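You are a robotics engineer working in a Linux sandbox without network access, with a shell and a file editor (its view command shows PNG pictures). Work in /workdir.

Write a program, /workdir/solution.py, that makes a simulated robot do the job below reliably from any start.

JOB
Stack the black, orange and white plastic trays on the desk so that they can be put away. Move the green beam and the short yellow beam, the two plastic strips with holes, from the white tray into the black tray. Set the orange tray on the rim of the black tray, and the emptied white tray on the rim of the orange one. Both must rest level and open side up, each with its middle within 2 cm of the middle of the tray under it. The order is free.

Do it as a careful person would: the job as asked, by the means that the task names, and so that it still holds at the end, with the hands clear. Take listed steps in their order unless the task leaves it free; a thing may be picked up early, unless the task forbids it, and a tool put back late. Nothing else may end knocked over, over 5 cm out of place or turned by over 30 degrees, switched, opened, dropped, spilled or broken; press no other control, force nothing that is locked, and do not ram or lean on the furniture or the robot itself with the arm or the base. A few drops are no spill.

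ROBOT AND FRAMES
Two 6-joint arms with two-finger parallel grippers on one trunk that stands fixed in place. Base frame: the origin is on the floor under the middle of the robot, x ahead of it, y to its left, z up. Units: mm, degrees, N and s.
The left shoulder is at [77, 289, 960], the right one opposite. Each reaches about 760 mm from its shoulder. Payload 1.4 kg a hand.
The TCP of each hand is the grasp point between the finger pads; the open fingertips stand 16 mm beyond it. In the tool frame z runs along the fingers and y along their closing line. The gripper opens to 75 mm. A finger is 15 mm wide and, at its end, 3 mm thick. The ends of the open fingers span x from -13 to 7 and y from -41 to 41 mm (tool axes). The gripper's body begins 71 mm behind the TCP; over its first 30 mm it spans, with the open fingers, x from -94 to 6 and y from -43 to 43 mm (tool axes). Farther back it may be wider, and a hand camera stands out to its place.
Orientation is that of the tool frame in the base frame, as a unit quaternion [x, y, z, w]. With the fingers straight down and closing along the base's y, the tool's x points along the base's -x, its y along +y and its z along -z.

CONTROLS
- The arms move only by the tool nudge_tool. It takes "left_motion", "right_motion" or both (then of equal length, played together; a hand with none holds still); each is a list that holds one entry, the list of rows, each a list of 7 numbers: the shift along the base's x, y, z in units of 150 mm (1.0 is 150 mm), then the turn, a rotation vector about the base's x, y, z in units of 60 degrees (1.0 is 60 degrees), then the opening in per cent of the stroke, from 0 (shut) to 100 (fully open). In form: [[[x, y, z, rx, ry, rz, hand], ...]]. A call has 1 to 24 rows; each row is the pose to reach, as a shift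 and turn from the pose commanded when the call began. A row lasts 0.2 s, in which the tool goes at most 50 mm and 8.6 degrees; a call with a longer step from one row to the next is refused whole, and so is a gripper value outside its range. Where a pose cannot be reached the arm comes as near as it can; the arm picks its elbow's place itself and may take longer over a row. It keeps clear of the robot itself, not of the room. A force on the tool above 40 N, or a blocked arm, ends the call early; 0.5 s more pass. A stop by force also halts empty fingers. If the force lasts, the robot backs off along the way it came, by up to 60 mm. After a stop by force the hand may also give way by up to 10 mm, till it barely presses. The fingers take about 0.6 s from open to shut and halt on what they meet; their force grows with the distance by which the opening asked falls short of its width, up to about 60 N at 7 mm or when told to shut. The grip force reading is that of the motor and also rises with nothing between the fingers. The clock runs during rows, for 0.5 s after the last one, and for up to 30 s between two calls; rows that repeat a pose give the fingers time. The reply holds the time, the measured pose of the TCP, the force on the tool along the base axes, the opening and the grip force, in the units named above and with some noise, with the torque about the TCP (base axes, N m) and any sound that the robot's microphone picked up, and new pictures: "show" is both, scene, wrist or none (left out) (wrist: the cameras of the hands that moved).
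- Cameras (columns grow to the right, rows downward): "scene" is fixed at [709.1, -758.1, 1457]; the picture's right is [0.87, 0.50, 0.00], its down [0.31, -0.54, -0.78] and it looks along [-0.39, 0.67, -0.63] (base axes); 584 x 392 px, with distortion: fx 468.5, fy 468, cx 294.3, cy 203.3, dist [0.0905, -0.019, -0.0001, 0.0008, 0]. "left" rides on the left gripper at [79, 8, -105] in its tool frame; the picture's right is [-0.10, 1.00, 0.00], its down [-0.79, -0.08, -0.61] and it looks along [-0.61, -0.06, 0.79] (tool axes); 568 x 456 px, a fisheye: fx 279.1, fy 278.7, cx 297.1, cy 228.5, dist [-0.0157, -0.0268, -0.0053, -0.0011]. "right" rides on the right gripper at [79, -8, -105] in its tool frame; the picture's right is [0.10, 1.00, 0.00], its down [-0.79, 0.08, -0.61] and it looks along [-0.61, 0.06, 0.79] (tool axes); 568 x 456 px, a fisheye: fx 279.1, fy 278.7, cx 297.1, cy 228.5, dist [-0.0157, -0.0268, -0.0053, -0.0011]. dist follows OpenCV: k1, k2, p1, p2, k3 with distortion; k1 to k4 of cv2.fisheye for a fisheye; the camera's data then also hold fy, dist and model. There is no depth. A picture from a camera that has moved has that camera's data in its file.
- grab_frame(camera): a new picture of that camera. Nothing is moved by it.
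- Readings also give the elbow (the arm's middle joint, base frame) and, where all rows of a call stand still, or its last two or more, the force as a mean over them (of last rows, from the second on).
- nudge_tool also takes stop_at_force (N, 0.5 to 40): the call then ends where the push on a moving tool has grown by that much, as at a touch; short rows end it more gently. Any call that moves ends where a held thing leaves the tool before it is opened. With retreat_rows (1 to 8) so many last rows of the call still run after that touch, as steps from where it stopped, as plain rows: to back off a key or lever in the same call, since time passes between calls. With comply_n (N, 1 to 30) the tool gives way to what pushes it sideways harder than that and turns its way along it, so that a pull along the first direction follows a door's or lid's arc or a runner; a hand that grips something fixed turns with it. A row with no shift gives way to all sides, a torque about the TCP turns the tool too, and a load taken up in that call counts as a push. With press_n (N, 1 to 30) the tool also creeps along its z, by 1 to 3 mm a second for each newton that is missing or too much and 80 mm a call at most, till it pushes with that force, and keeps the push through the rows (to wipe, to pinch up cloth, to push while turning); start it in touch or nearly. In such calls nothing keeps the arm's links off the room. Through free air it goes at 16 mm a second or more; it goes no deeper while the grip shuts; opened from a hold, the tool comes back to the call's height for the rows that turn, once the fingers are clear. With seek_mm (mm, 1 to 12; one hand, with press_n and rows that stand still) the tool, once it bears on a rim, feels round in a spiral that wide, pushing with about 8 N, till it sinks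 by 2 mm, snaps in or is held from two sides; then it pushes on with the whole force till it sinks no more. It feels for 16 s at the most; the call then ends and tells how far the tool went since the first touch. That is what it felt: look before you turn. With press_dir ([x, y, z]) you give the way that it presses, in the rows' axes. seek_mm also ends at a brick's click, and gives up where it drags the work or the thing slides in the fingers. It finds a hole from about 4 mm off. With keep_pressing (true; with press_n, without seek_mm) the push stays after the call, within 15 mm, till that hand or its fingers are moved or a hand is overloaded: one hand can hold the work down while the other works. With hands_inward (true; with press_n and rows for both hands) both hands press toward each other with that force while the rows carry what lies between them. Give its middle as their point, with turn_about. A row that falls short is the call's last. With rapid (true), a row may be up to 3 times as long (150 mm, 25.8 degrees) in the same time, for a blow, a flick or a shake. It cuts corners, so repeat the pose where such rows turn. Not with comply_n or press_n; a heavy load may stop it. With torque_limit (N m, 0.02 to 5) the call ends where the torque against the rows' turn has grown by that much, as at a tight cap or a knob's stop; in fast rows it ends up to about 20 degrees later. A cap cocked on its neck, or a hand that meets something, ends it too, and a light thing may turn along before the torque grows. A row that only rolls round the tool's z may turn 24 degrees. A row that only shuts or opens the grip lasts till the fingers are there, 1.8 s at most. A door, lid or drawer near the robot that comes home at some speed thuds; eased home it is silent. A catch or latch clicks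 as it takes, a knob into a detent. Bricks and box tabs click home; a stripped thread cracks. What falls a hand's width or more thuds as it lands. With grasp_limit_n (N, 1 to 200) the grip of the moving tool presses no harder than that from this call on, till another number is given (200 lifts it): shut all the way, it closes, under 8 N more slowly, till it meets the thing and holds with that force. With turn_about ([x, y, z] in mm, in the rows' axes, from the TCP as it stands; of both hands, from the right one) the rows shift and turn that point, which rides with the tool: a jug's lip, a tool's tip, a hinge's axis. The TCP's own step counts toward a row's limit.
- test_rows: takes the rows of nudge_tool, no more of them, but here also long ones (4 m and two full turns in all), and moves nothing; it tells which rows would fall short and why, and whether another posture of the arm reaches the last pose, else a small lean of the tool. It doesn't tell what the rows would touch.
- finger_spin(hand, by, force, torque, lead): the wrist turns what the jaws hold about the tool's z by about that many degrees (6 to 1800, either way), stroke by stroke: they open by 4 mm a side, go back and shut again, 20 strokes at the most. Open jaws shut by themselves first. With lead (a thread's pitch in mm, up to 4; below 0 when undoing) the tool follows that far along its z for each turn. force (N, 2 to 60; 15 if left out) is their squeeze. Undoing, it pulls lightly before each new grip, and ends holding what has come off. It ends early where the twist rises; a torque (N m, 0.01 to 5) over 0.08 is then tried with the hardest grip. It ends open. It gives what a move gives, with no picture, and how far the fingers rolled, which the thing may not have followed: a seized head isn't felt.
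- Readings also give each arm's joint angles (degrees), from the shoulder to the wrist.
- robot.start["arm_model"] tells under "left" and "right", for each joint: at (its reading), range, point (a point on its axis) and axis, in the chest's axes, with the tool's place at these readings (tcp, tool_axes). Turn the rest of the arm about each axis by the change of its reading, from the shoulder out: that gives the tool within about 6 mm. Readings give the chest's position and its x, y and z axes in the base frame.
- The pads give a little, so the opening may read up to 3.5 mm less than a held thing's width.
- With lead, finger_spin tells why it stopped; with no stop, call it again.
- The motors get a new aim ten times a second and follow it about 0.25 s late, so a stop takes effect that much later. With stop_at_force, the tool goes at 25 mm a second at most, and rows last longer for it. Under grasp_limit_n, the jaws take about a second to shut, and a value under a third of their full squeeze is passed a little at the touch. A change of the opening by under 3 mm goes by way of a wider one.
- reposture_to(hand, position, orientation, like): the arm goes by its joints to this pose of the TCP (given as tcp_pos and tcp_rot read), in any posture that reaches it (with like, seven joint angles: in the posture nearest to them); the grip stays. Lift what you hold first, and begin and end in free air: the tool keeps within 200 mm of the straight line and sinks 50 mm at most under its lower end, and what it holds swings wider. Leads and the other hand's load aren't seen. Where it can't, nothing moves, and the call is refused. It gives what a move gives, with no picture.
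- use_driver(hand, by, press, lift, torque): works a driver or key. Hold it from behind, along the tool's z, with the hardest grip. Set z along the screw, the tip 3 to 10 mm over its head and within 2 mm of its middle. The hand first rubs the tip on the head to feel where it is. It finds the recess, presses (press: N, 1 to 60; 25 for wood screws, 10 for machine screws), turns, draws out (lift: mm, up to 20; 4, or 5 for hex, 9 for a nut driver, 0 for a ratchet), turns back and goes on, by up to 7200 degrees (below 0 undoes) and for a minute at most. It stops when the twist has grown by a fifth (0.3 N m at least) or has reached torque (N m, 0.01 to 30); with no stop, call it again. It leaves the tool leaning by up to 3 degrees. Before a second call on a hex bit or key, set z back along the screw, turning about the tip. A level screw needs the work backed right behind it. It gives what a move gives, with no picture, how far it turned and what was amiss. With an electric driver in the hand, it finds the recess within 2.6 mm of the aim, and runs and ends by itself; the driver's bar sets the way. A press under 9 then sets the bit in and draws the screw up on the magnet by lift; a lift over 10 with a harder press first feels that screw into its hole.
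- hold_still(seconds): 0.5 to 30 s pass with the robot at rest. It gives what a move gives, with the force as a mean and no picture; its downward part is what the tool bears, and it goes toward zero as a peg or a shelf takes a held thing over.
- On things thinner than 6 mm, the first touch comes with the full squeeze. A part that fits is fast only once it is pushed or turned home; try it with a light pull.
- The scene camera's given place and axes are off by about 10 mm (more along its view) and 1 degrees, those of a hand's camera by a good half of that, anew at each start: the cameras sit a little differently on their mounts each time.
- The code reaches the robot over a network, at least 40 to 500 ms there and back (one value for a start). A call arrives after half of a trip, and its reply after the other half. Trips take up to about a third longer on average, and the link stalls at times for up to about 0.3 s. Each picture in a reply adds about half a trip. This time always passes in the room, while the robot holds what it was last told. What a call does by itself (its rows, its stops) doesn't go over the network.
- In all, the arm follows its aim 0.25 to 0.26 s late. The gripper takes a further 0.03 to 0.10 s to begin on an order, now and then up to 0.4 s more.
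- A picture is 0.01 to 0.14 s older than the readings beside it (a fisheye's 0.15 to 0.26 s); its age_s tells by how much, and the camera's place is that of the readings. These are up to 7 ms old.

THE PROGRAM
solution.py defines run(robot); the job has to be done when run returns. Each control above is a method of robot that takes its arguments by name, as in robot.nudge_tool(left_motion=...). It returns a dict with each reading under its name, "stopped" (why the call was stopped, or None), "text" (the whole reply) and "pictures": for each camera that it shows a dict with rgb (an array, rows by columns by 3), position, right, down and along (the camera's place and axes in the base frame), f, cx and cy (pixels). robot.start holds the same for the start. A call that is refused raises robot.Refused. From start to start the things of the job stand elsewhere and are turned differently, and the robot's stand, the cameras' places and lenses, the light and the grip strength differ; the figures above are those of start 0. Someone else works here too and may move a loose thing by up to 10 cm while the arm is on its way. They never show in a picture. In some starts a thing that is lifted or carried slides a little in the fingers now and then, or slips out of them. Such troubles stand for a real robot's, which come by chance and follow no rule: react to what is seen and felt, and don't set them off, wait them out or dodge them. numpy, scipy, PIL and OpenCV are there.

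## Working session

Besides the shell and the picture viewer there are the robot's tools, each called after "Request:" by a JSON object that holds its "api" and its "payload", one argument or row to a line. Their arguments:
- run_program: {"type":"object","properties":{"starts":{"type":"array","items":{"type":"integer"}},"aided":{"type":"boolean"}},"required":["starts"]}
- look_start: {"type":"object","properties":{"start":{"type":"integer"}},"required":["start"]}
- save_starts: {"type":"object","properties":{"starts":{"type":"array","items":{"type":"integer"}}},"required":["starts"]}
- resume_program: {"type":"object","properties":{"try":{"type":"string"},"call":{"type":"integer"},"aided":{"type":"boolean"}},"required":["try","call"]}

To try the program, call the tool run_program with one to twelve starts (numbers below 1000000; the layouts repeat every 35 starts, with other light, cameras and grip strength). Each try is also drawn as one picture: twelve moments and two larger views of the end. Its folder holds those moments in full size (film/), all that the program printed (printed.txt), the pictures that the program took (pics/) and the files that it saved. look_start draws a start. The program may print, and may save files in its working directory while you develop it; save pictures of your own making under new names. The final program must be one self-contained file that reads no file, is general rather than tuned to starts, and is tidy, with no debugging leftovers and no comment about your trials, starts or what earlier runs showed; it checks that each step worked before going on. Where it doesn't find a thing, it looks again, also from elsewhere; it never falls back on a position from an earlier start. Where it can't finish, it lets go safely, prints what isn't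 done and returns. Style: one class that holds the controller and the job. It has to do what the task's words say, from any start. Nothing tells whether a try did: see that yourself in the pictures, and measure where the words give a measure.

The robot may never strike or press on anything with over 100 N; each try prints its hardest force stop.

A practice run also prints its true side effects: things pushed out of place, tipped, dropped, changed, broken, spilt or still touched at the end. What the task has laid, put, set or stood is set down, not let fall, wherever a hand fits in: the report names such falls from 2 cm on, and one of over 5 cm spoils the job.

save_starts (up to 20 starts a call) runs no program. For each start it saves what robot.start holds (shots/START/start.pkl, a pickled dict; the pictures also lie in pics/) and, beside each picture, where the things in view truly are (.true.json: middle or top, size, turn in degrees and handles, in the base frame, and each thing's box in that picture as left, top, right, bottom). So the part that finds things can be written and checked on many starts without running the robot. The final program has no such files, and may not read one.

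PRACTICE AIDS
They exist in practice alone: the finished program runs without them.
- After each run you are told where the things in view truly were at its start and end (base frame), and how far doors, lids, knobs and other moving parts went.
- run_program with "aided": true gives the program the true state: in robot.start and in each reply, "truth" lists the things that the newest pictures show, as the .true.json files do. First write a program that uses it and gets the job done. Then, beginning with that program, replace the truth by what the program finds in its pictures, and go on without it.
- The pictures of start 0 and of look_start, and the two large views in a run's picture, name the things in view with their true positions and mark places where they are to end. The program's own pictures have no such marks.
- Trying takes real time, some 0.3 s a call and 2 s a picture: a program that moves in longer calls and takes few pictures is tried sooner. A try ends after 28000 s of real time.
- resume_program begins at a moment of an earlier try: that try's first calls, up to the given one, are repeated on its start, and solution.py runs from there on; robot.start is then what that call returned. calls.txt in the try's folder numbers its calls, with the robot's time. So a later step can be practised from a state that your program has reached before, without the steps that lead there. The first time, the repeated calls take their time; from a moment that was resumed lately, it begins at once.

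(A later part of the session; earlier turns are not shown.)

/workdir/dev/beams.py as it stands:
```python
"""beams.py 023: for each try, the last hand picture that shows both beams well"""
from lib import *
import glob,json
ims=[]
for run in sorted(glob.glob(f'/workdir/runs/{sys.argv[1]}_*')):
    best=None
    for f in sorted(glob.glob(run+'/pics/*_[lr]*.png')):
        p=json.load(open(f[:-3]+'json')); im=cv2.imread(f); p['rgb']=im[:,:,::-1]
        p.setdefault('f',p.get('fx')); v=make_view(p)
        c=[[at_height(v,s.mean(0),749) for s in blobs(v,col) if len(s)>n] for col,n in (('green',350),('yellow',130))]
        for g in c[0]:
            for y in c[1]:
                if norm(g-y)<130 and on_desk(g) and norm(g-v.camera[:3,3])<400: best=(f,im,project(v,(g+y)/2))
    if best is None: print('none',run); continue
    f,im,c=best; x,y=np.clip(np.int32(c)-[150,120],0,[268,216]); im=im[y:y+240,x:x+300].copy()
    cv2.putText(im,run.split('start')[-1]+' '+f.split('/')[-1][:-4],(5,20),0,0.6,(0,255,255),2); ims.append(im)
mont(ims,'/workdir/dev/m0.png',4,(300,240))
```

Request:
{"api": "run_program", "payload": {
  "starts": [3503,7024,10531,14022,17512,21007,24523,28030,31533,35034,38517,42027]
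}}

```text
start 3503: the program ran to its end; ended at 243 s after 88 calls; force stops 0; side effects: none; picture: runs/031_start3503/film.png
truly, at the start (base frame, mm): eleven-hole beam middle [550.0, -180.0, 749.0], turned -90.0 degrees; lost parts tray top [605.0, 94.0, 743.0], turned 23.0 degrees; five-hole beam middle [505.0, -180.0, 749.0], turned -90.0 degrees; axles tray middle [481.0, 404.0, 760.0], turned -90.0 degrees; lost parts tray middle [605.0, 94.0, 760.0], turned 23.0 degrees; long beams tray middle [530.0, -180.0, 760.0], turned -90.0 degrees; main keyboard first control key middle [437.0, -469.0, 757.0], slid to -0.0 (shut 0.0, open 4.0); main keyboard first system key middle [443.0, -492.0, 757.0], slid to -0.0 (shut 0.0, open 4.0); main keyboard first alt key middle [450.0, -515.0, 757.0], slid to -0.0 (shut 0.0, open 4.0); main keyboard first shift key middle [458.0, -473.0, 757.0], slid to -0.0 (shut 0.0, open 4.0); main keyboard letter z key middle [466.0, -503.0, 757.0], slid to -0.0 (shut 0.0, open 4.0); main keyboard letter x key middle [472.0, -521.0, 757.0], slid to -0.0 (shut 0.0, open 4.0); main keyboard caps lock key middle [475.0, -463.0, 757.0], slid to -0.0 (shut 0.0, open 4.0); main keyboard letter a key middle [482.0, -489.0, 757.0], slid to -0.0 (shut 0.0, open 4.0); main keyboard letter c key middle [477.0, -539.0, 757.0], slid to -0.0 (shut 0.0, open 4.0); main keyboard letter s key middle [487.0, -507.0, 757.0], slid to -0.0 (shut 0.0, open 4.0)
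truly, at the end (base frame, mm): eleven-hole beam middle [593.0, 59.0, 749.0], turned -175.0 degrees; lost parts tray top [607.0, 92.0, 743.0], turned 23.0 degrees; five-hole beam middle [555.0, 95.0, 749.0], turned -156.0 degrees; axles tray middle [607.0, 90.0, 800.0], turned -60.0 degrees; lost parts tray middle [607.0, 92.0, 760.0], turned 23.0 degrees; long beams tray middle [608.0, 93.0, 840.0], turned -128.0 degrees; main keyboard first control key middle [437.0, -469.0, 757.0], slid to -0.0 (shut 0.0, open 4.0); main keyboard first shift key middle [458.0, -473.0, 757.0], slid to -0.0 (shut 0.0, open 4.0); main keyboard first system key middle [443.0, -492.0, 757.0], slid to -0.0 (shut 0.0, open 4.0); main keyboard caps lock key middle [475.0, -463.0, 757.0], slid to -0.0 (shut 0.0, open 4.0); main keyboard tab key middle [492.0, -456.0, 757.0], slid to -0.0 (shut 0.0, open 4.0); main keyboard grave key middle [509.0, -446.0, 757.0], slid to -0.0 (shut 0.0, open 4.0); main keyboard first alt key middle [450.0, -515.0, 757.0], slid to -0.0 (shut 0.0, open 4.0); main keyboard letter z key middle [466.0, -503.0, 757.0], slid to -0.0 (shut 0.0, open 4.0); main keyboard letter a key middle [482.0, -489.0, 757.0], slid to -0.0 (shut 0.0, open 4.0); main keyboard letter q key middle [499.0, -479.0, 757.0], slid to -0.0 (shut 0.0, open 4.0)
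truly, parts that move: main keyboard first control key slides from 0 (shut) to 4 (open) mm: -0 at the start, -0 to -0 on the way, -0 at the end; main keyboard first system key slides from 0 (shut) to 4 (open) mm: -0 at the start, -0 to -0 on the way, -0 at the end; main keyboard first alt key slides from 0 (shut) to 4 (open) mm: -0 at the start, -0 to -0 on the way, -0 at the end; main keyboard first shift key slides from 0 (shut) to 4 (open) mm: -0 at the start, -0 to -0 on the way, -0 at the end; main keyboard letter z key slides from 0 (shut) to 4 (open) mm: -0 at the start, -0 to -0 on the way, -0 at the end; main keyboard letter x key slides from 0 (shut) to 4 (open) mm: -0 at the start, -0 to -0 on the way, -0 at the end; main keyboard caps lock key slides from 0 (shut) to 4 (open) mm: -0 at the start, -0 to -0 on the way, -0 at the end; main keyboard letter a key slides from 0 (shut) to 4 (open) mm: -0 at the start, -0 to -0 on the way, -0 at the end
a thing has been moved
done

start 7024: the program ran to its end; ended at 206 s after 91 calls; force stops 0; side effects: none; picture: runs/031_start7024/film.png
truly, at the start (base frame, mm): eleven-hole beam middle [550.0, -230.0, 749.0], turned -90.0 degrees; lost parts tray top [586.0, 15.0, 743.0], turned 24.0 degrees; five-hole beam middle [505.0, -230.0, 749.0], turned -90.0 degrees; axles tray middle [477.0, 349.0, 760.0], turned -90.0 degrees; lost parts tray middle [586.0, 15.0, 760.0], turned 24.0 degrees; long beams tray middle [530.0, -230.0, 760.0], turned -90.0 degrees; main keyboard first control key middle [437.0, -519.0, 757.0], slid to -0.0 (shut 0.0, open 4.0); main keyboard first system key middle [443.0, -542.0, 757.0], slid to -0.0 (shut 0.0, open 4.0); main keyboard first alt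 key middle [450.0, -565.0, 757.0], slid to -0.0 (shut 0.0, open 4.0); main keyboard first shift key middle [458.0, -523.0, 757.0], slid to -0.0 (shut 0.0, open 4.0); main keyboard letter z key middle [466.0, -553.0, 757.0], slid to -0.0 (shut 0.0, open 4.0); main keyboard caps lock key middle [475.0, -513.0, 757.0], slid to -0.0 (shut 0.0, open 4.0); main keyboard letter x key middle [471.0, -571.0, 757.0], slid to -0.0 (shut 0.0, open 4.0); main keyboard letter a key middle [482.0, -539.0, 757.0], slid to -0.0 (shut 0.0, open 4.0); main keyboard letter c key middle [477.0, -590.0, 757.0], slid to -0.0 (shut 0.0, open 4.0); main keyboard letter s key middle [487.0, -557.0, 757.0], slid to -0.0 (shut 0.0, open 4.0)
truly, at the end (base frame, mm): eleven-hole beam middle [575.0, -10.0, 749.0], turned -158.0 degrees; lost parts tray top [586.0, 15.0, 743.0], turned 24.0 degrees; five-hole beam middle [534.0, 11.0, 749.0], turned -156.0 degrees; axles tray middle [586.0, 12.0, 800.0], turned -63.0 degrees; lost parts tray middle [586.0, 15.0, 760.0], turned 24.0 degrees; long beams tray middle [584.0, 14.0, 840.0], turned -113.0 degrees; main keyboard first control key middle [437.0, -519.0, 757.0], slid to -0.0 (shut 0.0, open 4.0); main keyboard first shift key middle [458.0, -523.0, 757.0], slid to -0.0 (shut 0.0, open 4.0); main keyboard caps lock key middle [475.0, -513.0, 757.0], slid to -0.0 (shut 0.0, open 4.0); main keyboard first system key middle [443.0, -542.0, 757.0], slid to -0.0 (shut 0.0, open 4.0); main keyboard tab key middle [492.0, -506.0, 757.0], slid to -0.0 (shut 0.0, open 4.0); main keyboard grave key middle [509.0, -496.0, 757.0], slid to -0.0 (shut 0.0, open 4.0); red ball middle [570.0, -418.0, 766.0], turned -90.0 degrees; main keyboard letter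 a key middle [482.0, -539.0, 757.0], slid to -0.0 (shut 0.0, open 4.0); main keyboard letter z key middle [466.0, -553.0, 757.0], slid to -0.0 (shut 0.0, open 4.0); main keyboard letter q key middle [499.0, -529.0, 757.0], slid to -0.0 (shut 0.0, open 4.0)
truly, parts that move: main keyboard first control key slides from 0 (shut) to 4 (open) mm: -0 at the start, -0 to -0 on the way, -0 at the end; main keyboard first system key slides from 0 (shut) to 4 (open) mm: -0 at the start, -0 to -0 on the way, -0 at the end; main keyboard first alt key slides from 0 (shut) to 4 (open) mm: -0 at the start, -0 to -0 on the way, -0 at the end; main keyboard first shift key slides from 0 (shut) to 4 (open) mm: -0 at the start, -0 to -0 on the way, -0 at the end; main keyboard letter z key slides from 0 (shut) to 4 (open) mm: -0 at the start, -0 to -0 on the way, -0 at the end; main keyboard caps lock key slides from 0 (shut) to 4 (open) mm: -0 at the start, -0 to -0 on the way, -0 at the end; main keyboard letter x key slides from 0 (shut) to 4 (open) mm: -0 at the start, -0 to -0 on the way, -0 at the end; main keyboard letter a key slides from 0 (shut) to 4 (open) mm: -0 at the start, -0 to -0 on the way, -0 at the end
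a thing has been moved
done

start 10531: the program ran to its end; ended at 180 s after 75 calls; force stops 0; side effects: none; picture: runs/031_start10531/film.png
truly, at the start (base frame, mm): eleven-hole beam middle [600.0, -230.0, 749.0], turned -90.0 degrees; lost parts tray top [647.0, 39.0, 743.0], turned -83.0 degrees; five-hole beam middle [555.0, -230.0, 749.0], turned -90.0 degrees; axles tray middle [535.0, 255.0, 760.0], turned -90.0 degrees; lost parts tray middle [647.0, 39.0, 760.0], turned -83.0 degrees; long beams tray middle [580.0, -230.0, 760.0], turned -90.0 degrees; main keyboard first control key middle [487.0, -519.0, 757.0], slid to -0.0 (shut 0.0, open 4.0); main keyboard first system key middle [493.0, -542.0, 757.0], slid to -0.0 (shut 0.0, open 4.0); main keyboard first alt key middle [500.0, -565.0, 757.0], slid to -0.0 (shut 0.0, open 4.0); main keyboard first shift key middle [508.0, -523.0, 757.0], slid to -0.0 (shut 0.0, open 4.0); main keyboard letter z key middle [516.0, -553.0, 757.0], slid to -0.0 (shut 0.0, open 4.0); main keyboard letter x key middle [521.0, -571.0, 757.0], slid to -0.0 (shut 0.0, open 4.0); main keyboard caps lock key middle [525.0, -514.0, 757.0], slid to -0.0 (shut 0.0, open 4.0); main keyboard letter a key middle [532.0, -539.0, 757.0], slid to -0.0 (shut 0.0, open 4.0); main keyboard letter c key middle [527.0, -590.0, 757.0], slid to -0.0 (shut 0.0, open 4.0); main keyboard letter s key middle [537.0, -557.0, 757.0], slid to -0.0 (shut 0.0, open 4.0)
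truly, at the end (base frame, mm): axles tray middle [649.0, 36.0, 800.0], turned -157.0 degrees; lost parts tray middle [647.0, 39.0, 760.0], turned -83.0 degrees; long beams tray middle [648.0, 38.0, 840.0], turned -88.0 degrees; main keyboard first control key middle [487.0, -519.0, 757.0], slid to -0.0 (shut 0.0, open 4.0); main keyboard first shift key middle [508.0, -523.0, 757.0], slid to -0.0 (shut 0.0, open 4.0); main keyboard first system key middle [493.0, -542.0, 757.0], slid to -0.0 (shut 0.0, open 4.0); main keyboard caps lock key middle [525.0, -514.0, 757.0], slid to -0.0 (shut 0.0, open 4.0); main keyboard tab key middle [542.0, -506.0, 757.0], slid to -0.0 (shut 0.0, open 4.0); main keyboard grave key middle [559.0, -496.0, 757.0], slid to -0.0 (shut 0.0, open 4.0); main keyboard first alt key middle [500.0, -565.0, 757.0], slid to -0.0 (shut 0.0, open 4.0); main keyboard letter z key middle [516.0, -553.0, 757.0], slid to -0.0 (shut 0.0, open 4.0); main keyboard letter a key middle [532.0, -539.0, 757.0], slid to -0.0 (shut 0.0, open 4.0); main keyboard letter q key middle [549.0, -529.0, 757.0], slid to -0.0 (shut 0.0, open 4.0); main keyboard digit one key middle [564.0, -514.0, 757.0], slid to -0.0 (shut 0.0, open 4.0); main keyboard escape key middle [585.0, -489.0, 757.0], slid to -0.0 (shut 0.0, open 4.0); red ball middle [620.0, -418.0, 766.0], turned -90.0 degrees
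truly, parts that move: main keyboard first control key slides from 0 (shut) to 4 (open) mm: -0 at the start, -0 to -0 on the way, -0 at the end; main keyboard first system key slides from 0 (shut) to 4 (open) mm: -0 at the start, -0 to -0 on the way, -0 at the end; main keyboard first alt key slides from 0 (shut) to 4 (open) mm: -0 at the start, -0 to -0 on the way, -0 at the end; main keyboard first shift key slides from 0 (shut) to 4 (open) mm: -0 at the start, -0 to -0 on the way, -0 at the end; main keyboard letter z key slides from 0 (shut) to 4 (open) mm: -0 at the start, -0 to -0 on the way, -0 at the end; main keyboard letter x key slides from 0 (shut) to 4 (open) mm: -0 at the start, -0 to -0 on the way, -0 at the end; main keyboard caps lock key slides from 0 (shut) to 4 (open) mm: -0 at the start, -0 to -0 on the way, -0 at the end; main keyboard letter a key slides from 0 (shut) to 4 (open) mm: -0 at the start, -0 to -0 on the way, -0 at the end
done

start 14022: the program ran to its end; ended at 183 s after 80 calls; force stops 0; side effects: none; picture: runs/031_start14022/film.png
truly, at the start (base frame, mm): eleven-hole beam middle [600.0, -230.0, 749.0], turned -90.0 degrees; lost parts tray top [639.0, 7.0, 743.0], turned 77.0 degrees; five-hole beam middle [555.0, -230.0, 749.0], turned -90.0 degrees; axles tray middle [513.0, 294.0, 760.0], turned -90.0 degrees; lost parts tray middle [639.0, 7.0, 760.0], turned 77.0 degrees; long beams tray middle [580.0, -230.0, 760.0], turned -90.0 degrees; main keyboard first control key middle [487.0, -519.0, 757.0], slid to -0.0 (shut 0.0, open 4.0); main keyboard first system key middle [493.0, -542.0, 757.0], slid to -0.0 (shut 0.0, open 4.0); main keyboard first shift key middle [508.0, -523.0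, 757.0], slid to -0.0 (shut 0.0, open 4.0); main keyboard first alt key middle [500.0, -565.0, 757.0], slid to -0.0 (shut 0.0, open 4.0); main keyboard caps lock key middle [525.0, -514.0, 757.0], slid to -0.0 (shut 0.0, open 4.0); main keyboard letter z key middle [516.0, -553.0, 757.0], slid to -0.0 (shut 0.0, open 4.0); main keyboard letter a key middle [532.0, -539.0, 757.0], slid to -0.0 (shut 0.0, open 4.0); main keyboard letter x key middle [521.0, -571.0, 757.0], slid to -0.0 (shut 0.0, open 4.0); main keyboard tab key middle [542.0, -506.0, 757.0], slid to -0.0 (shut 0.0, open 4.0); main keyboard letter s key middle [537.0, -557.0, 757.0], slid to -0.0 (shut 0.0, open 4.0)
truly, at the end (base frame, mm): eleven-hole beam middle [629.0, -21.0, 749.0], turned -147.0 degrees; axles tray middle [641.0, 7.0, 800.0], turned 179.0 degrees; lost parts tray middle [639.0, 7.0, 760.0], turned 77.0 degrees; long beams tray middle [641.0, 8.0, 840.0], turned -96.0 degrees; main keyboard first control key middle [487.0, -519.0, 757.0], slid to -0.0 (shut 0.0, open 4.0); main keyboard first shift key middle [508.0, -523.0, 757.0], slid to -0.0 (shut 0.0, open 4.0); main keyboard first system key middle [493.0, -542.0, 757.0], slid to -0.0 (shut 0.0, open 4.0); main keyboard caps lock key middle [525.0, -514.0, 757.0], slid to -0.0 (shut 0.0, open 4.0); main keyboard tab key middle [542.0, -506.0, 757.0], slid to -0.0 (shut 0.0, open 4.0); main keyboard grave key middle [559.0, -496.0, 757.0], slid to -0.0 (shut 0.0, open 4.0); main keyboard first alt key middle [500.0, -565.0, 757.0], slid to -0.0 (shut 0.0, open 4.0); main keyboard letter z key middle [516.0, -553.0, 757.0], slid to -0.0 (shut 0.0, open 4.0); main keyboard letter a key middle [532.0, -539.0, 757.0], slid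 to -0.0 (shut 0.0, open 4.0); main keyboard letter q key middle [549.0, -529.0, 757.0], slid to -0.0 (shut 0.0, open 4.0); main keyboard digit one key middle [564.0, -514.0, 757.0], slid to -0.0 (shut 0.0, open 4.0); main keyboard escape key middle [585.0, -489.0, 757.0], slid to -0.0 (shut 0.0, open 4.0)
truly, parts that move: main keyboard first control key slides from 0 (shut) to 4 (open) mm: -0 at the start, -0 to -0 on the way, -0 at the end; main keyboard first system key slides from 0 (shut) to 4 (open) mm: -0 at the start, -0 to -0 on the way, -0 at the end; main keyboard first shift key slides from 0 (shut) to 4 (open) mm: -0 at the start, -0 to -0 on the way, -0 at the end; main keyboard first alt key slides from 0 (shut) to 4 (open) mm: -0 at the start, -0 to -0 on the way, -0 at the end; main keyboard caps lock key slides from 0 (shut) to 4 (open) mm: -0 at the start, -0 to -0 on the way, -0 at the end; main keyboard letter z key slides from 0 (shut) to 4 (open) mm: -0 at the start, -0 to -0 on the way, -0 at the end; main keyboard letter a key slides from 0 (shut) to 4 (open) mm: -0 at the start, -0 to -0 on the way, -0 at the end; main keyboard letter x key slides from 0 (shut) to 4 (open) mm: -0 at the start, -0 to -0 on the way, -0 at the end
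done

start 17512: the program ran to its end; ended at 251 s after 92 calls; force stops 0; side effects: none; picture: runs/031_start17512/film.png
truly, at the start (base frame, mm): eleven-hole beam middle [500.0, -180.0, 749.0], turned -90.0 degrees; lost parts tray top [539.0, 158.0, 743.0], turned 158.0 degrees; five-hole beam middle [455.0, -180.0, 749.0], turned -90.0 degrees; axles tray middle [541.0, 379.0, 760.0], turned -90.0 degrees; lost parts tray middle [539.0, 158.0, 760.0], turned 158.0 degrees; long beams tray middle [480.0, -180.0, 760.0], turned -90.0 degrees; main keyboard first control key middle [387.0, -469.0, 757.0], slid to -0.0 (shut 0.0, open 4.0); main keyboard first system key middle [393.0, -492.0, 757.0], slid to -0.0 (shut 0.0, open 4.0); main keyboard first shift key middle [408.0, -473.0, 757.0], slid to -0.0 (shut 0.0, open 4.0); main keyboard first alt key middle [400.0, -515.0, 757.0], slid to -0.0 (shut 0.0, open 4.0); main keyboard letter z key middle [416.0, -503.0, 757.0], slid to -0.0 (shut 0.0, open 4.0); main keyboard caps lock key middle [425.0, -463.0, 757.0], slid to -0.0 (shut 0.0, open 4.0); main keyboard letter a key middle [432.0, -489.0, 757.0], slid to -0.0 (shut 0.0, open 4.0); main keyboard letter x key middle [422.0, -521.0, 757.0], slid to -0.0 (shut 0.0, open 4.0); main keyboard letter s key middle [437.0, -507.0, 757.0], slid to -0.0 (shut 0.0, open 4.0); main keyboard tab key middle [442.0, -456.0, 757.0], slid to -0.0 (shut 0.0, open 4.0)
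truly, at the end (base frame, mm): eleven-hole beam middle [491.0, 179.0, 749.0], turned -92.0 degrees; axles tray middle [542.0, 157.0, 800.0], turned -112.0 degrees; lost parts tray middle [539.0, 158.0, 760.0], turned 158.0 degrees; long beams tray middle [544.0, 158.0, 840.0], turned -17.0 degrees; main keyboard first control key middle [387.0, -469.0, 757.0], slid to -0.0 (shut 0.0, open 4.0); main keyboard first shift key middle [408.0, -473.0, 757.0], slid to -0.0 (shut 0.0, open 4.0); main keyboard caps lock key middle [425.0, -463.0, 757.0], slid to -0.0 (shut 0.0, open 4.0); main keyboard tab key middle [442.0, -456.0, 757.0], slid to -0.0 (shut 0.0, open 4.0); main keyboard first system key middle [393.0, -492.0, 757.0], slid to -0.0 (shut 0.0, open 4.0); main keyboard grave key middle [459.0, -446.0, 757.0], slid to -0.0 (shut 0.0, open 4.0); main keyboard letter a key middle [432.0, -489.0, 757.0], slid to -0.0 (shut 0.0, open 4.0); main keyboard letter q key middle [449.0, -479.0, 757.0], slid to -0.0 (shut 0.0, open 4.0); main keyboard digit one key middle [465.0, -464.0, 757.0], slid to -0.0 (shut 0.0, open 4.0); main keyboard letter z key middle [416.0, -503.0, 757.0], slid to -0.0 (shut 0.0, open 4.0); main keyboard escape key middle [485.0, -439.0, 757.0], slid to -0.0 (shut 0.0, open 4.0); red ball middle [520.0, -368.0, 766.0], turned -90.0 degrees
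truly, parts that move: main keyboard first control key slides from 0 (shut) to 4 (open) mm: -0 at the start, -0 to -0 on the way, -0 at the end; main keyboard first system key slides from 0 (shut) to 4 (open) mm: -0 at the start, -0 to -0 on the way, -0 at the end; main keyboard first shift key slides from 0 (shut) to 4 (open) mm: -0 at the start, -0 to -0 on the way, -0 at the end; main keyboard first alt key slides from 0 (shut) to 4 (open) mm: -0 at the start, -0 to -0 on the way, -0 at the end; main keyboard letter z key slides from 0 (shut) to 4 (open) mm: -0 at the start, -0 to -0 on the way, -0 at the end; main keyboard caps lock key slides from 0 (shut) to 4 (open) mm: -0 at the start, -0 to -0 on the way, -0 at the end; main keyboard letter a key slides from 0 (shut) to 4 (open) mm: -0 at the start, -0 to -0 on the way, -0 at the end; main keyboard letter x key slides from 0 (shut) to 4 (open) mm: -0 at the start, -0 to -0 on the way, -0 at the end
a thing has been moved
done

start 21007: the program ran to its end; ended at 218 s after 83 calls; force stops 0; side effects: none; picture: runs/031_start21007/film.png
truly, at the start (base frame, mm): eleven-hole beam middle [600.0, -280.0, 749.0], turned -90.0 degrees; lost parts tray top [649.0, -38.0, 743.0], turned 35.0 degrees; five-hole beam middle [555.0, -280.0, 749.0], turned -90.0 degrees; axles tray middle [647.0, 295.0, 760.0], turned -90.0 degrees; lost parts tray middle [649.0, -38.0, 760.0], turned 35.0 degrees; long beams tray middle [580.0, -280.0, 760.0], turned -90.0 degrees; main keyboard first control key middle [487.0, -569.0, 757.0], slid to -0.0 (shut 0.0, open 4.0); main keyboard first system key middle [493.0, -592.0, 757.0], slid to -0.0 (shut 0.0, open 4.0); main keyboard first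 shift key middle [508.0, -573.0, 757.0], slid to -0.0 (shut 0.0, open 4.0); main keyboard first alt key middle [500.0, -615.0, 757.0], slid to -0.0 (shut 0.0, open 4.0); main keyboard letter z key middle [516.0, -603.0, 757.0], slid to -0.0 (shut 0.0, open 4.0); main keyboard caps lock key middle [525.0, -564.0, 757.0], slid to -0.0 (shut 0.0, open 4.0); main keyboard letter x key middle [521.0, -621.0, 757.0], slid to -0.0 (shut 0.0, open 4.0); main keyboard letter a key middle [532.0, -589.0, 757.0], slid to -0.0 (shut 0.0, open 4.0); main keyboard tab key middle [542.0, -556.0, 757.0], slid to -0.0 (shut 0.0, open 4.0); main keyboard letter s key middle [537.0, -607.0, 757.0], slid to -0.0 (shut 0.0, open 4.0)
truly, at the end (base frame, mm): eleven-hole beam middle [621.0, -30.0, 749.0], turned 35.0 degrees; lost parts tray top [649.0, -38.0, 743.0], turned 35.0 degrees; axles tray middle [651.0, -38.0, 800.0], turned -79.0 degrees; lost parts tray middle [649.0, -38.0, 760.0], turned 35.0 degrees; long beams tray middle [653.0, -36.0, 840.0], turned -24.0 degrees; main keyboard first control key middle [487.0, -569.0, 757.0], slid to -0.0 (shut 0.0, open 4.0); main keyboard first shift key middle [508.0, -573.0, 757.0], slid to -0.0 (shut 0.0, open 4.0); main keyboard caps lock key middle [525.0, -564.0, 757.0], slid to -0.0 (shut 0.0, open 4.0); main keyboard first system key middle [493.0, -592.0, 757.0], slid to -0.0 (shut 0.0, open 4.0); main keyboard tab key middle [542.0, -556.0, 757.0], slid to -0.0 (shut 0.0, open 4.0); main keyboard grave key middle [559.0, -546.0, 757.0], slid to -0.0 (shut 0.0, open 4.0); red ball middle [620.0, -468.0, 766.0], turned -90.0 degrees; main keyboard letter a key middle [532.0, -589.0, 757.0], slid to -0.0 (shut 0.0, open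 4.0); main keyboard letter z key middle [516.0, -603.0, 757.0], slid to -0.0 (shut 0.0, open 4.0); main keyboard first alt key middle [500.0, -615.0, 757.0], slid to -0.0 (shut 0.0, open 4.0); main keyboard letter q key middle [549.0, -579.0, 757.0], slid to -0.0 (shut 0.0, open 4.0)
truly, parts that move: main keyboard first control key slides from 0 (shut) to 4 (open) mm: -0 at the start, -0 to -0 on the way, -0 at the end; main keyboard first system key slides from 0 (shut) to 4 (open) mm: -0 at the start, -0 to -0 on the way, -0 at the end; main keyboard first shift key slides from 0 (shut) to 4 (open) mm: -0 at the start, -0 to -0 on the way, -0 at the end; main keyboard first alt key slides from 0 (shut) to 4 (open) mm: -0 at the start, -0 to -0 on the way, -0 at the end; main keyboard letter z key slides from 0 (shut) to 4 (open) mm: -0 at the start, -0 to -0 on the way, -0 at the end; main keyboard caps lock key slides from 0 (shut) to 4 (open) mm: -0 at the start, -0 to -0 on the way, -0 at the end; main keyboard letter x key slides from 0 (shut) to 4 (open) mm: -0 at the start, -0 to -0 on the way, -0 at the end; main keyboard letter a key slides from 0 (shut) to 4 (open) mm: -0 at the start, -0 to -0 on the way, -0 at the end
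the white tray is not where it was
done

start 24523: the program ran to its end; ended at 240 s after 87 calls; force stops 0; side effects: none; picture: runs/031_start24523/film.png
truly, at the start (base frame, mm): eleven-hole beam middle [550.0, -180.0, 749.0], turned -90.0 degrees; lost parts tray top [563.0, 110.0, 743.0], turned -105.0 degrees; five-hole beam middle [505.0, -180.0, 749.0], turned -90.0 degrees; axles tray middle [585.0, 329.0, 760.0], turned -90.0 degrees; lost parts tray middle [563.0, 110.0, 760.0], turned -105.0 degrees; long beams tray middle [530.0, -180.0, 760.0], turned -90.0 degrees; main keyboard first control key middle [437.0, -469.0, 757.0], slid to -0.0 (shut 0.0, open 4.0); main keyboard first system key middle [443.0, -492.0, 757.0], slid to -0.0 (shut 0.0, open 4.0); main keyboard first alt key middle [450.0, -515.0, 757.0], slid to -0.0 (shut 0.0, open 4.0); main keyboard first shift key middle [458.0, -473.0, 757.0], slid to -0.0 (shut 0.0, open 4.0); main keyboard letter z key middle [466.0, -503.0, 757.0], slid to -0.0 (shut 0.0, open 4.0); main keyboard letter x key middle [472.0, -521.0, 757.0], slid to -0.0 (shut 0.0, open 4.0); main keyboard caps lock key middle [475.0, -463.0, 757.0], slid to -0.0 (shut 0.0, open 4.0); main keyboard letter c key middle [477.0, -539.0, 757.0], slid to -0.0 (shut 0.0, open 4.0); main keyboard letter a key middle [482.0, -489.0, 757.0], slid to -0.0 (shut 0.0, open 4.0); main keyboard letter s key middle [487.0, -507.0, 757.0], slid to -0.0 (shut 0.0, open 4.0)
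truly, at the end (base frame, mm): eleven-hole beam middle [547.0, 79.0, 749.0], turned -148.0 degrees; lost parts tray top [563.0, 110.0, 743.0], turned -105.0 degrees; axles tray middle [563.0, 107.0, 800.0], turned -57.0 degrees; lost parts tray middle [563.0, 110.0, 760.0], turned -105.0 degrees; long beams tray middle [562.0, 109.0, 840.0], turned -128.0 degrees; main keyboard first control key middle [437.0, -469.0, 757.0], slid to -0.0 (shut 0.0, open 4.0); main keyboard first shift key middle [458.0, -473.0, 757.0], slid to -0.0 (shut 0.0, open 4.0); main keyboard first system key middle [443.0, -492.0, 757.0], slid to -0.0 (shut 0.0, open 4.0); main keyboard caps lock key middle [475.0, -463.0, 757.0], slid to -0.0 (shut 0.0, open 4.0); main keyboard tab key middle [492.0, -456.0, 757.0], slid to -0.0 (shut 0.0, open 4.0); main keyboard grave key middle [509.0, -446.0, 757.0], slid to -0.0 (shut 0.0, open 4.0); main keyboard first alt key middle [450.0, -515.0, 757.0], slid to -0.0 (shut 0.0, open 4.0); main keyboard letter z key middle [466.0, -503.0, 757.0], slid to -0.0 (shut 0.0, open 4.0); main keyboard letter a key middle [482.0, -489.0, 757.0], slid to -0.0 (shut 0.0, open 4.0); main keyboard letter q key middle [499.0, -479.0, 757.0], slid to -0.0 (shut 0.0, open 4.0); main keyboard digit one key middle [515.0, -464.0, 757.0], slid to -0.0 (shut 0.0, open 4.0)
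truly, parts that move: main keyboard first control key slides from 0 (shut) to 4 (open) mm: -0 at the start, -0 to -0 on the way, -0 at the end; main keyboard first system key slides from 0 (shut) to 4 (open) mm: -0 at the start, -0 to -0 on the way, -0 at the end; main keyboard first alt key slides from 0 (shut) to 4 (open) mm: -0 at the start, -0 to -0 on the way, -0 at the end; main keyboard first shift key slides from 0 (shut) to 4 (open) mm: -0 at the start, -0 to -0 on the way, -0 at the end; main keyboard letter z key slides from 0 (shut) to 4 (open) mm: -0 at the start, -0 to -0 on the way, -0 at the end; main keyboard letter x key slides from 0 (shut) to 4 (open) mm: -0 at the start, -0 to -0 on the way, -0 at the end; main keyboard caps lock key slides from 0 (shut) to 4 (open) mm: -0 at the start, -0 to -0 on the way, -0 at the end; main keyboard letter c key slides from 0 (shut) to 4 (open) mm: -0 at the start, -0 to -0 on the way, -0 at the end
a thing has been moved
done

start 28030: the program ran to its end; ended at 185 s after 81 calls; force stops 0; side effects: none; picture: runs/031_start28030/film.png
truly, at the start (base frame, mm): eleven-hole beam middle [550.0, -180.0, 749.0], turned -90.0 degrees; lost parts tray top [577.0, 48.0, 743.0], turned -83.0 degrees; five-hole beam middle [505.0, -180.0, 749.0], turned -90.0 degrees; axles tray middle [612.0, 384.0, 760.0], turned -90.0 degrees; lost parts tray middle [577.0, 48.0, 760.0], turned -83.0 degrees; long beams tray middle [530.0, -180.0, 760.0], turned -90.0 degrees; main keyboard first control key middle [437.0, -469.0, 757.0], slid to -0.0 (shut 0.0, open 4.0); main keyboard first system key middle [443.0, -492.0, 757.0], slid to -0.0 (shut 0.0, open 4.0); main keyboard first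 alt key middle [450.0, -515.0, 757.0], slid to -0.0 (shut 0.0, open 4.0); main keyboard first shift key middle [458.0, -473.0, 757.0], slid to -0.0 (shut 0.0, open 4.0); main keyboard letter z key middle [466.0, -503.0, 757.0], slid to -0.0 (shut 0.0, open 4.0); main keyboard letter x key middle [472.0, -521.0, 757.0], slid to -0.0 (shut 0.0, open 4.0); main keyboard caps lock key middle [475.0, -463.0, 757.0], slid to -0.0 (shut 0.0, open 4.0); main keyboard letter a key middle [482.0, -489.0, 757.0], slid to -0.0 (shut 0.0, open 4.0); main keyboard letter c key middle [477.0, -539.0, 757.0], slid to -0.0 (shut 0.0, open 4.0); main keyboard letter s key middle [487.0, -507.0, 757.0], slid to -0.0 (shut 0.0, open 4.0)
truly, at the end (base frame, mm): five-hole beam middle [563.0, 82.0, 749.0], turned -147.0 degrees; axles tray middle [576.0, 48.0, 800.0], turned -160.0 degrees; lost parts tray middle [577.0, 48.0, 760.0], turned -83.0 degrees; long beams tray middle [579.0, 50.0, 840.0], turned -90.0 degrees; main keyboard first control key middle [437.0, -469.0, 757.0], slid to -0.0 (shut 0.0, open 4.0); main keyboard first shift key middle [458.0, -473.0, 757.0], slid to -0.0 (shut 0.0, open 4.0); main keyboard first system key middle [443.0, -492.0, 757.0], slid to -0.0 (shut 0.0, open 4.0); main keyboard caps lock key middle [475.0, -463.0, 757.0], slid to -0.0 (shut 0.0, open 4.0); main keyboard tab key middle [492.0, -456.0, 757.0], slid to -0.0 (shut 0.0, open 4.0); main keyboard grave key middle [509.0, -446.0, 757.0], slid to -0.0 (shut 0.0, open 4.0); main keyboard first alt key middle [450.0, -515.0, 757.0], slid to -0.0 (shut 0.0, open 4.0); main keyboard letter z key middle [466.0, -503.0, 757.0], slid to -0.0 (shut 0.0, open 4.0); main keyboard letter a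 key middle [482.0, -489.0, 757.0], slid to -0.0 (shut 0.0, open 4.0); main keyboard letter q key middle [499.0, -479.0, 757.0], slid to -0.0 (shut 0.0, open 4.0); main keyboard digit one key middle [515.0, -464.0, 757.0], slid to -0.0 (shut 0.0, open 4.0); main keyboard letter s key middle [487.0, -507.0, 757.0], slid to -0.0 (shut 0.0, open 4.0)
truly, parts that move: main keyboard first control key slides from 0 (shut) to 4 (open) mm: -0 at the start, -0 to -0 on the way, -0 at the end; main keyboard first system key slides from 0 (shut) to 4 (open) mm: -0 at the start, -0 to -0 on the way, -0 at the end; main keyboard first alt key slides from 0 (shut) to 4 (open) mm: -0 at the start, -0 to -0 on the way, -0 at the end; main keyboard first shift key slides from 0 (shut) to 4 (open) mm: -0 at the start, -0 to -0 on the way, -0 at the end; main keyboard letter z key slides from 0 (shut) to 4 (open) mm: -0 at the start, -0 to -0 on the way, -0 at the end; main keyboard letter x key slides from 0 (shut) to 4 (open) mm: -0 at the start, -0 to -0 on the way, -0 at the end; main keyboard caps lock key slides from 0 (shut) to 4 (open) mm: -0 at the start, -0 to -0 on the way, -0 at the end; main keyboard letter a key slides from 0 (shut) to 4 (open) mm: -0 at the start, -0 to -0 on the way, -0 at the end
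done

start 31533: the program ran to its end; ended at 218 s after 88 calls; force stops 0; side effects: none; picture: runs/031_start31533/film.png
truly, at the start (base frame, mm): eleven-hole beam middle [500.0, -230.0, 749.0], turned -90.0 degrees; lost parts tray top [572.0, 60.0, 743.0], turned -11.0 degrees; five-hole beam middle [455.0, -230.0, 749.0], turned -90.0 degrees; axles tray middle [567.0, 280.0, 760.0], turned -90.0 degrees; lost parts tray middle [572.0, 60.0, 760.0], turned -11.0 degrees; long beams tray middle [480.0, -230.0, 760.0], turned -90.0 degrees; main keyboard first control key middle [387.0, -519.0, 757.0], slid to -0.0 (shut 0.0, open 4.0); main keyboard first system key middle [393.0, -542.0, 757.0], slid to -0.0 (shut 0.0, open 4.0); main keyboard first shift key middle [408.0, -523.0, 757.0], slid to -0.0 (shut 0.0, open 4.0); main keyboard caps lock key middle [425.0, -513.0, 757.0], slid to -0.0 (shut 0.0, open 4.0); main keyboard first alt key middle [400.0, -565.0, 757.0], slid to -0.0 (shut 0.0, open 4.0); main keyboard letter z key middle [416.0, -553.0, 757.0], slid to -0.0 (shut 0.0, open 4.0); main keyboard tab key middle [442.0, -506.0, 757.0], slid to -0.0 (shut 0.0, open 4.0); main keyboard letter a key middle [432.0, -539.0, 757.0], slid to -0.0 (shut 0.0, open 4.0); main keyboard letter x key middle [421.0, -571.0, 757.0], slid to -0.0 (shut 0.0, open 4.0); main keyboard letter q key middle [449.0, -529.0, 757.0], slid to -0.0 (shut 0.0, open 4.0)
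truly, at the end (base frame, mm): eleven-hole beam middle [534.0, 62.0, 749.0], turned 34.0 degrees; axles tray middle [575.0, 61.0, 800.0], turned -98.0 degrees; lost parts tray middle [572.0, 60.0, 760.0], turned -11.0 degrees; long beams tray middle [579.0, 60.0, 840.0], turned -13.0 degrees; main keyboard first control key middle [387.0, -519.0, 757.0], slid to -0.0 (shut 0.0, open 4.0); main keyboard caps lock key middle [425.0, -513.0, 757.0], slid to -0.0 (shut 0.0, open 4.0); main keyboard first shift key middle [408.0, -523.0, 757.0], slid to -0.0 (shut 0.0, open 4.0); main keyboard tab key middle [442.0, -506.0, 757.0], slid to -0.0 (shut 0.0, open 4.0); red ball middle [520.0, -418.0, 766.0], turned -90.0 degrees; main keyboard grave key middle [459.0, -496.0, 757.0], slid to -0.0 (shut 0.0, open 4.0); main keyboard first system key middle [393.0, -542.0, 757.0], slid to -0.0 (shut 0.0, open 4.0); main keyboard escape key middle [485.0, -489.0, 757.0], slid to -0.0 (shut 0.0, open 4.0); main keyboard digit one key middle [464.0, -514.0, 757.0], slid to -0.0 (shut 0.0, open 4.0); main keyboard letter a key middle [432.0, -539.0, 757.0], slid to -0.0 (shut 0.0, open 4.0); main keyboard letter q key middle [449.0, -529.0, 757.0], slid to -0.0 (shut 0.0, open 4.0); main keyboard letter z key middle [416.0, -553.0, 757.0], slid to -0.0 (shut 0.0, open 4.0)
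truly, parts that move: main keyboard first control key slides from 0 (shut) to 4 (open) mm: -0 at the start, -0 to -0 on the way, -0 at the end; main keyboard first system key slides from 0 (shut) to 4 (open) mm: -0 at the start, -0 to -0 on the way, -0 at the end; main keyboard first shift key slides from 0 (shut) to 4 (open) mm: -0 at the start, -0 to -0 on the way, -0 at the end; main keyboard caps lock key slides from 0 (shut) to 4 (open) mm: -0 at the start, -0 to -0 on the way, -0 at the end; main keyboard first alt key slides from 0 (shut) to 4 (open) mm: -0 at the start, -0 to -0 on the way, -0 at the end; main keyboard letter z key slides from 0 (shut) to 4 (open) mm: -0 at the start, -0 to -0 on the way, -0 at the end; main keyboard tab key slides from 0 (shut) to 4 (open) mm: -0 at the start, -0 to -0 on the way, -0 at the end; main keyboard letter a key slides from 0 (shut) to 4 (open) mm: -0 at the start, -0 to -0 on the way, -0 at the end
done

start 35034: the program ran to its end; ended at 215 s after 89 calls; force stops 0; side effects: none; picture: runs/031_start35034/film.png
truly, at the start (base frame, mm): eleven-hole beam middle [500.0, -180.0, 749.0], turned -90.0 degrees; lost parts tray top [490.0, 42.0, 743.0], turned -70.0 degrees; five-hole beam middle [455.0, -180.0, 749.0], turned -90.0 degrees; axles tray middle [480.0, 375.0, 760.0], turned -90.0 degrees; lost parts tray middle [490.0, 42.0, 760.0], turned -70.0 degrees; long beams tray middle [480.0, -180.0, 760.0], turned -90.0 degrees; main keyboard first system key middle [393.0, -492.0, 757.0], slid to -0.0 (shut 0.0, open 4.0); main keyboard first control key middle [387.0, -469.0, 757.0], slid to -0.0 (shut 0.0, open 4.0); main keyboard first alt key middle [400.0, -515.0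, 757.0], slid to -0.0 (shut 0.0, open 4.0); main keyboard first shift key middle [408.0, -473.0, 757.0], slid to -0.0 (shut 0.0, open 4.0); main keyboard letter z key middle [416.0, -503.0, 757.0], slid to -0.0 (shut 0.0, open 4.0); main keyboard letter x key middle [421.0, -521.0, 757.0], slid to -0.0 (shut 0.0, open 4.0); main keyboard caps lock key middle [425.0, -463.0, 757.0], slid to -0.0 (shut 0.0, open 4.0); main keyboard letter a key middle [432.0, -489.0, 757.0], slid to -0.0 (shut 0.0, open 4.0); main keyboard letter c key middle [427.0, -539.0, 757.0], slid to -0.0 (shut 0.0, open 4.0); main keyboard letter s key middle [437.0, -507.0, 757.0], slid to -0.0 (shut 0.0, open 4.0)
truly, at the end (base frame, mm): eleven-hole beam middle [483.0, 19.0, 749.0], turned -69.0 degrees; five-hole beam middle [453.0, 94.0, 749.0], turned -153.0 degrees; axles tray middle [492.0, 42.0, 800.0], turned -147.0 degrees; lost parts tray middle [490.0, 42.0, 760.0], turned -70.0 degrees; long beams tray middle [493.0, 42.0, 840.0], turned -69.0 degrees; main keyboard first control key middle [387.0, -469.0, 757.0], slid to -0.0 (shut 0.0, open 4.0); main keyboard first shift key middle [408.0, -473.0, 757.0], slid to -0.0 (shut 0.0, open 4.0); main keyboard caps lock key middle [425.0, -463.0, 757.0], slid to -0.0 (shut 0.0, open 4.0); main keyboard tab key middle [442.0, -456.0, 757.0], slid to -0.0 (shut 0.0, open 4.0); main keyboard first system key middle [393.0, -492.0, 757.0], slid to -0.0 (shut 0.0, open 4.0); main keyboard grave key middle [459.0, -446.0, 757.0], slid to -0.0 (shut 0.0, open 4.0); main keyboard letter a key middle [432.0, -489.0, 757.0], slid to -0.0 (shut 0.0, open 4.0); main keyboard letter q key middle [449.0, -479.0, 757.0], slid to -0.0 (shut 0.0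, open 4.0); main keyboard letter z key middle [416.0, -503.0, 757.0], slid to -0.0 (shut 0.0, open 4.0); main keyboard digit one key middle [464.0, -464.0, 757.0], slid to -0.0 (shut 0.0, open 4.0); main keyboard escape key middle [485.0, -439.0, 757.0], slid to -0.0 (shut 0.0, open 4.0)
truly, parts that move: main keyboard first system key slides from 0 (shut) to 4 (open) mm: -0 at the start, -0 to -0 on the way, -0 at the end; main keyboard first control key slides from 0 (shut) to 4 (open) mm: -0 at the start, -0 to -0 on the way, -0 at the end; main keyboard first alt key slides from 0 (shut) to 4 (open) mm: -0 at the start, -0 to -0 on the way, -0 at the end; main keyboard first shift key slides from 0 (shut) to 4 (open) mm: -0 at the start, -0 to -0 on the way, -0 at the end; main keyboard letter z key slides from 0 (shut) to 4 (open) mm: -0 at the start, -0 to -0 on the way, -0 at the end; main keyboard letter x key slides from 0 (shut) to 4 (open) mm: -0 at the start, -0 to -0 on the way, -0 at the end; main keyboard caps lock key slides from 0 (shut) to 4 (open) mm: -0 at the start, -0 to -0 on the way, -0 at the end; main keyboard letter a key slides from 0 (shut) to 4 (open) mm: -0 at the start, -0 to -0 on the way, -0 at the end
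done

start 38517: the program ran to its end; ended at 217 s after 96 calls; force stops 0; side effects: none; picture: runs/031_start38517/film.png
truly, at the start (base frame, mm): eleven-hole beam middle [550.0, -230.0, 749.0], turned -90.0 degrees; lost parts tray top [468.0, 29.0, 743.0], turned 99.0 degrees; five-hole beam middle [505.0, -230.0, 749.0], turned -90.0 degrees; axles tray middle [600.0, 258.0, 760.0], turned -90.0 degrees; lost parts tray middle [468.0, 29.0, 760.0], turned 99.0 degrees; long beams tray middle [530.0, -230.0, 760.0], turned -90.0 degrees; main keyboard first control key middle [437.0, -519.0, 757.0], slid to -0.0 (shut 0.0, open 4.0); main keyboard first system key middle [443.0, -542.0, 757.0], slid to -0.0 (shut 0.0, open 4.0); main keyboard first shift key middle [458.0, -523.0, 757.0], slid to -0.0 (shut 0.0, open 4.0); main keyboard first alt key middle [450.0, -565.0, 757.0], slid to -0.0 (shut 0.0, open 4.0); main keyboard caps lock key middle [475.0, -513.0, 757.0], slid to -0.0 (shut 0.0, open 4.0); main keyboard letter z key middle [466.0, -553.0, 757.0], slid to -0.0 (shut 0.0, open 4.0); main keyboard letter a key middle [482.0, -539.0, 757.0], slid to -0.0 (shut 0.0, open 4.0); main keyboard tab key middle [492.0, -506.0, 757.0], slid to -0.0 (shut 0.0, open 4.0); main keyboard letter x key middle [471.0, -571.0, 757.0], slid to -0.0 (shut 0.0, open 4.0); main keyboard letter s key middle [487.0, -557.0, 757.0], slid to -0.0 (shut 0.0, open 4.0)
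truly, at the end (base frame, mm): eleven-hole beam middle [448.0, 7.0, 749.0], turned -85.0 degrees; five-hole beam middle [494.0, -16.0, 749.0], turned -49.0 degrees; axles tray middle [468.0, 29.0, 800.0], turned -159.0 degrees; lost parts tray middle [468.0, 29.0, 760.0], turned 99.0 degrees; long beams tray middle [467.0, 30.0, 840.0], turned -59.0 degrees; main keyboard first control key middle [437.0, -519.0, 757.0], slid to -0.0 (shut 0.0, open 4.0); main keyboard first shift key middle [458.0, -523.0, 757.0], slid to -0.0 (shut 0.0, open 4.0); main keyboard caps lock key middle [475.0, -513.0, 757.0], slid to -0.0 (shut 0.0, open 4.0); main keyboard first system key middle [443.0, -542.0, 757.0], slid to -0.0 (shut 0.0, open 4.0); main keyboard tab key middle [492.0, -506.0, 757.0], slid to -0.0 (shut 0.0, open 4.0); main keyboard grave key middle [509.0, -496.0, 757.0], slid to -0.0 (shut 0.0, open 4.0); red ball middle [570.0, -418.0, 766.0], turned -90.0 degrees; main keyboard letter a key middle [482.0, -539.0, 757.0], slid to -0.0 (shut 0.0, open 4.0); main keyboard letter z key middle [466.0, -553.0, 757.0], slid to -0.0 (shut 0.0, open 4.0); main keyboard letter q key middle [499.0, -529.0, 757.0], slid to -0.0 (shut 0.0, open 4.0); main keyboard first alt key middle [450.0, -565.0, 757.0], slid to -0.0 (shut 0.0, open 4.0)
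truly, parts that move: main keyboard first control key slides from 0 (shut) to 4 (open) mm: -0 at the start, -0 to -0 on the way, -0 at the end; main keyboard first system key slides from 0 (shut) to 4 (open) mm: -0 at the start, -0 to -0 on the way, -0 at the end; main keyboard first shift key slides from 0 (shut) to 4 (open) mm: -0 at the start, -0 to -0 on the way, -0 at the end; main keyboard first alt key slides from 0 (shut) to 4 (open) mm: -0 at the start, -0 to -0 on the way, -0 at the end; main keyboard caps lock key slides from 0 (shut) to 4 (open) mm: -0 at the start, -0 to -0 on the way, -0 at the end; main keyboard letter z key slides from 0 (shut) to 4 (open) mm: -0 at the start, -0 to -0 on the way, -0 at the end; main keyboard letter a key slides from 0 (shut) to 4 (open) mm: -0 at the start, -0 to -0 on the way, -0 at the end; main keyboard tab key slides from 0 (shut) to 4 (open) mm: -0 at the start, -0 to -0 on the way, -0 at the end
done

start 42027: the program ran to its end; ended at 203 s after 85 calls; force stops 0; side effects: none; picture: runs/031_start42027/film.png
truly, at the start (base frame, mm): eleven-hole beam middle [550.0, -230.0, 749.0], turned -90.0 degrees; lost parts tray top [537.0, 81.0, 743.0], turned 87.0 degrees; five-hole beam middle [505.0, -230.0, 749.0], turned -90.0 degrees; axles tray middle [493.0, 301.0, 760.0], turned -90.0 degrees; lost parts tray middle [537.0, 81.0, 760.0], turned 87.0 degrees; long beams tray middle [530.0, -230.0, 760.0], turned -90.0 degrees; main keyboard first control key middle [437.0, -519.0, 757.0], slid to -0.0 (shut 0.0, open 4.0); main keyboard first system key middle [443.0, -542.0, 757.0], slid to -0.0 (shut 0.0, open 4.0); main keyboard first shift key middle [458.0, -523.0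, 757.0], slid to -0.0 (shut 0.0, open 4.0); main keyboard first alt key middle [450.0, -565.0, 757.0], slid to -0.0 (shut 0.0, open 4.0); main keyboard caps lock key middle [475.0, -513.0, 757.0], slid to -0.0 (shut 0.0, open 4.0); main keyboard letter z key middle [466.0, -553.0, 757.0], slid to -0.0 (shut 0.0, open 4.0); main keyboard letter a key middle [482.0, -539.0, 757.0], slid to -0.0 (shut 0.0, open 4.0); main keyboard tab key middle [492.0, -506.0, 757.0], slid to -0.0 (shut 0.0, open 4.0); main keyboard letter x key middle [471.0, -571.0, 757.0], slid to -0.0 (shut 0.0, open 4.0); main keyboard letter s key middle [487.0, -557.0, 757.0], slid to -0.0 (shut 0.0, open 4.0)
truly, at the end (base frame, mm): axles tray middle [534.0, 81.0, 800.0], turned -150.0 degrees; lost parts tray middle [537.0, 81.0, 760.0], turned 87.0 degrees; long beams tray middle [536.0, 83.0, 840.0], turned -87.0 degrees; main keyboard first control key middle [437.0, -519.0, 757.0], slid to -0.0 (shut 0.0, open 4.0); main keyboard first shift key middle [458.0, -523.0, 757.0], slid to -0.0 (shut 0.0, open 4.0); main keyboard caps lock key middle [475.0, -513.0, 757.0], slid to -0.0 (shut 0.0, open 4.0); main keyboard first system key middle [443.0, -542.0, 757.0], slid to -0.0 (shut 0.0, open 4.0); main keyboard tab key middle [492.0, -506.0, 757.0], slid to -0.0 (shut 0.0, open 4.0); main keyboard grave key middle [509.0, -496.0, 757.0], slid to -0.0 (shut 0.0, open 4.0); red ball middle [570.0, -418.0, 766.0], turned -90.0 degrees; main keyboard letter a key middle [482.0, -539.0, 757.0], slid to -0.0 (shut 0.0, open 4.0); main keyboard letter z key middle [466.0, -553.0, 757.0], slid to -0.0 (shut 0.0, open 4.0); main keyboard letter q key middle [499.0, -529.0, 757.0], slid to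 -0.0 (shut 0.0, open 4.0); main keyboard first alt key middle [450.0, -565.0, 757.0], slid to -0.0 (shut 0.0, open 4.0); main keyboard escape key middle [535.0, -489.0, 757.0], slid to -0.0 (shut 0.0, open 4.0); main keyboard digit one key middle [514.0, -514.0, 757.0], slid to -0.0 (shut 0.0, open 4.0)
truly, parts that move: main keyboard first control key slides from 0 (shut) to 4 (open) mm: -0 at the start, -0 to -0 on the way, -0 at the end; main keyboard first system key slides from 0 (shut) to 4 (open) mm: -0 at the start, -0 to -0 on the way, -0 at the end; main keyboard first shift key slides from 0 (shut) to 4 (open) mm: -0 at the start, -0 to -0 on the way, -0 at the end; main keyboard first alt key slides from 0 (shut) to 4 (open) mm: -0 at the start, -0 to -0 on the way, -0 at the end; main keyboard caps lock key slides from 0 (shut) to 4 (open) mm: -0 at the start, -0 to -0 on the way, -0 at the end; main keyboard letter z key slides from 0 (shut) to 4 (open) mm: -0 at the start, -0 to -0 on the way, -0 at the end; main keyboard letter a key slides from 0 (shut) to 4 (open) mm: -0 at the start, -0 to -0 on the way, -0 at the end; main keyboard tab key slides from 0 (shut) to 4 (open) mm: -0 at the start, -0 to -0 on the way, -0 at the end
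done
```

```bash
cd /workdir; md5sum solution.py runs/031_start*/solution.py | cut -c1-32 | sort | uniq -c; cd dev; python3 beams.py 031; cp m0.png m1.png; python3 - <<'E'
import cv2,numpy as np
rows=[]
for s in (3503,7024,17512,24523,21007):
    im=cv2.imread(f'/workdir/runs/031_start{s}/film.png')
    cells=[im[200*(k//4):200*(k//4)+200,320*(k%4):320*(k%4)+320] for k in (0,2,5,7,8,11)]
    row=np.hstack(cells).copy(); cv2.putText(row,str(s),(120,20),0,0.7,(0,255,255),2); rows.append(row)
cv2.imwrite('m2.png',cv2.resize(np.vstack(rows),None,fx=0.8,fy=0.8,interpolation=cv2.INTER_AREA))
E
head -24 ../runs/031_start21007/calls.txt | tr '\n' ';'; ls ../runs/031_start21007/pics | grep png | tr '\n' ' '
```

```text
     13 bc7180b2bbb662d8523dfc3788b02088
1 0.8 s grab_frame;2 9.6 s nudge_tool;3 14.8 s nudge_tool;4 14.9 s grab_frame;5 23.3 s nudge_tool;6 23.4 s grab_frame;7 28.2 s nudge_tool;8 31.9 s nudge_tool;9 32.0 s grab_frame;10 46.7 s nudge_tool;11 46.8 s grab_frame;12 54.7 s nudge_tool;13 54.8 s grab_frame;14 59.1 s nudge_tool;15 60.4 s nudge_tool;16 62.1 s nudge_tool;17 66.4 s nudge_tool;18 69.6 s nudge_tool;19 69.7 s grab_frame;20 70.3 s grab_frame;21 73.8 s nudge_tool;22 75.0 s nudge_tool;23 76.8 s nudge_tool;24 79.0 s nudge_tool;000_left.png 000_right.png 000_scene.png 001_scene.png 006_right.png 009_right.png 013_right.png 016_right.png 019_right.png 027_right.png 028_right.png 035_right.png 038_right.png 041_right.png 049_right.png 050_right.png 053_right.png 059_right.png 062_left.png 065_right.png 066_left.png 073_right.png 075_right.png 077_right.png 083_right.png 086_right.png 089_left.png 090_right.png 097_left.png 099_left.png 101_left.png 106_left.png 
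```

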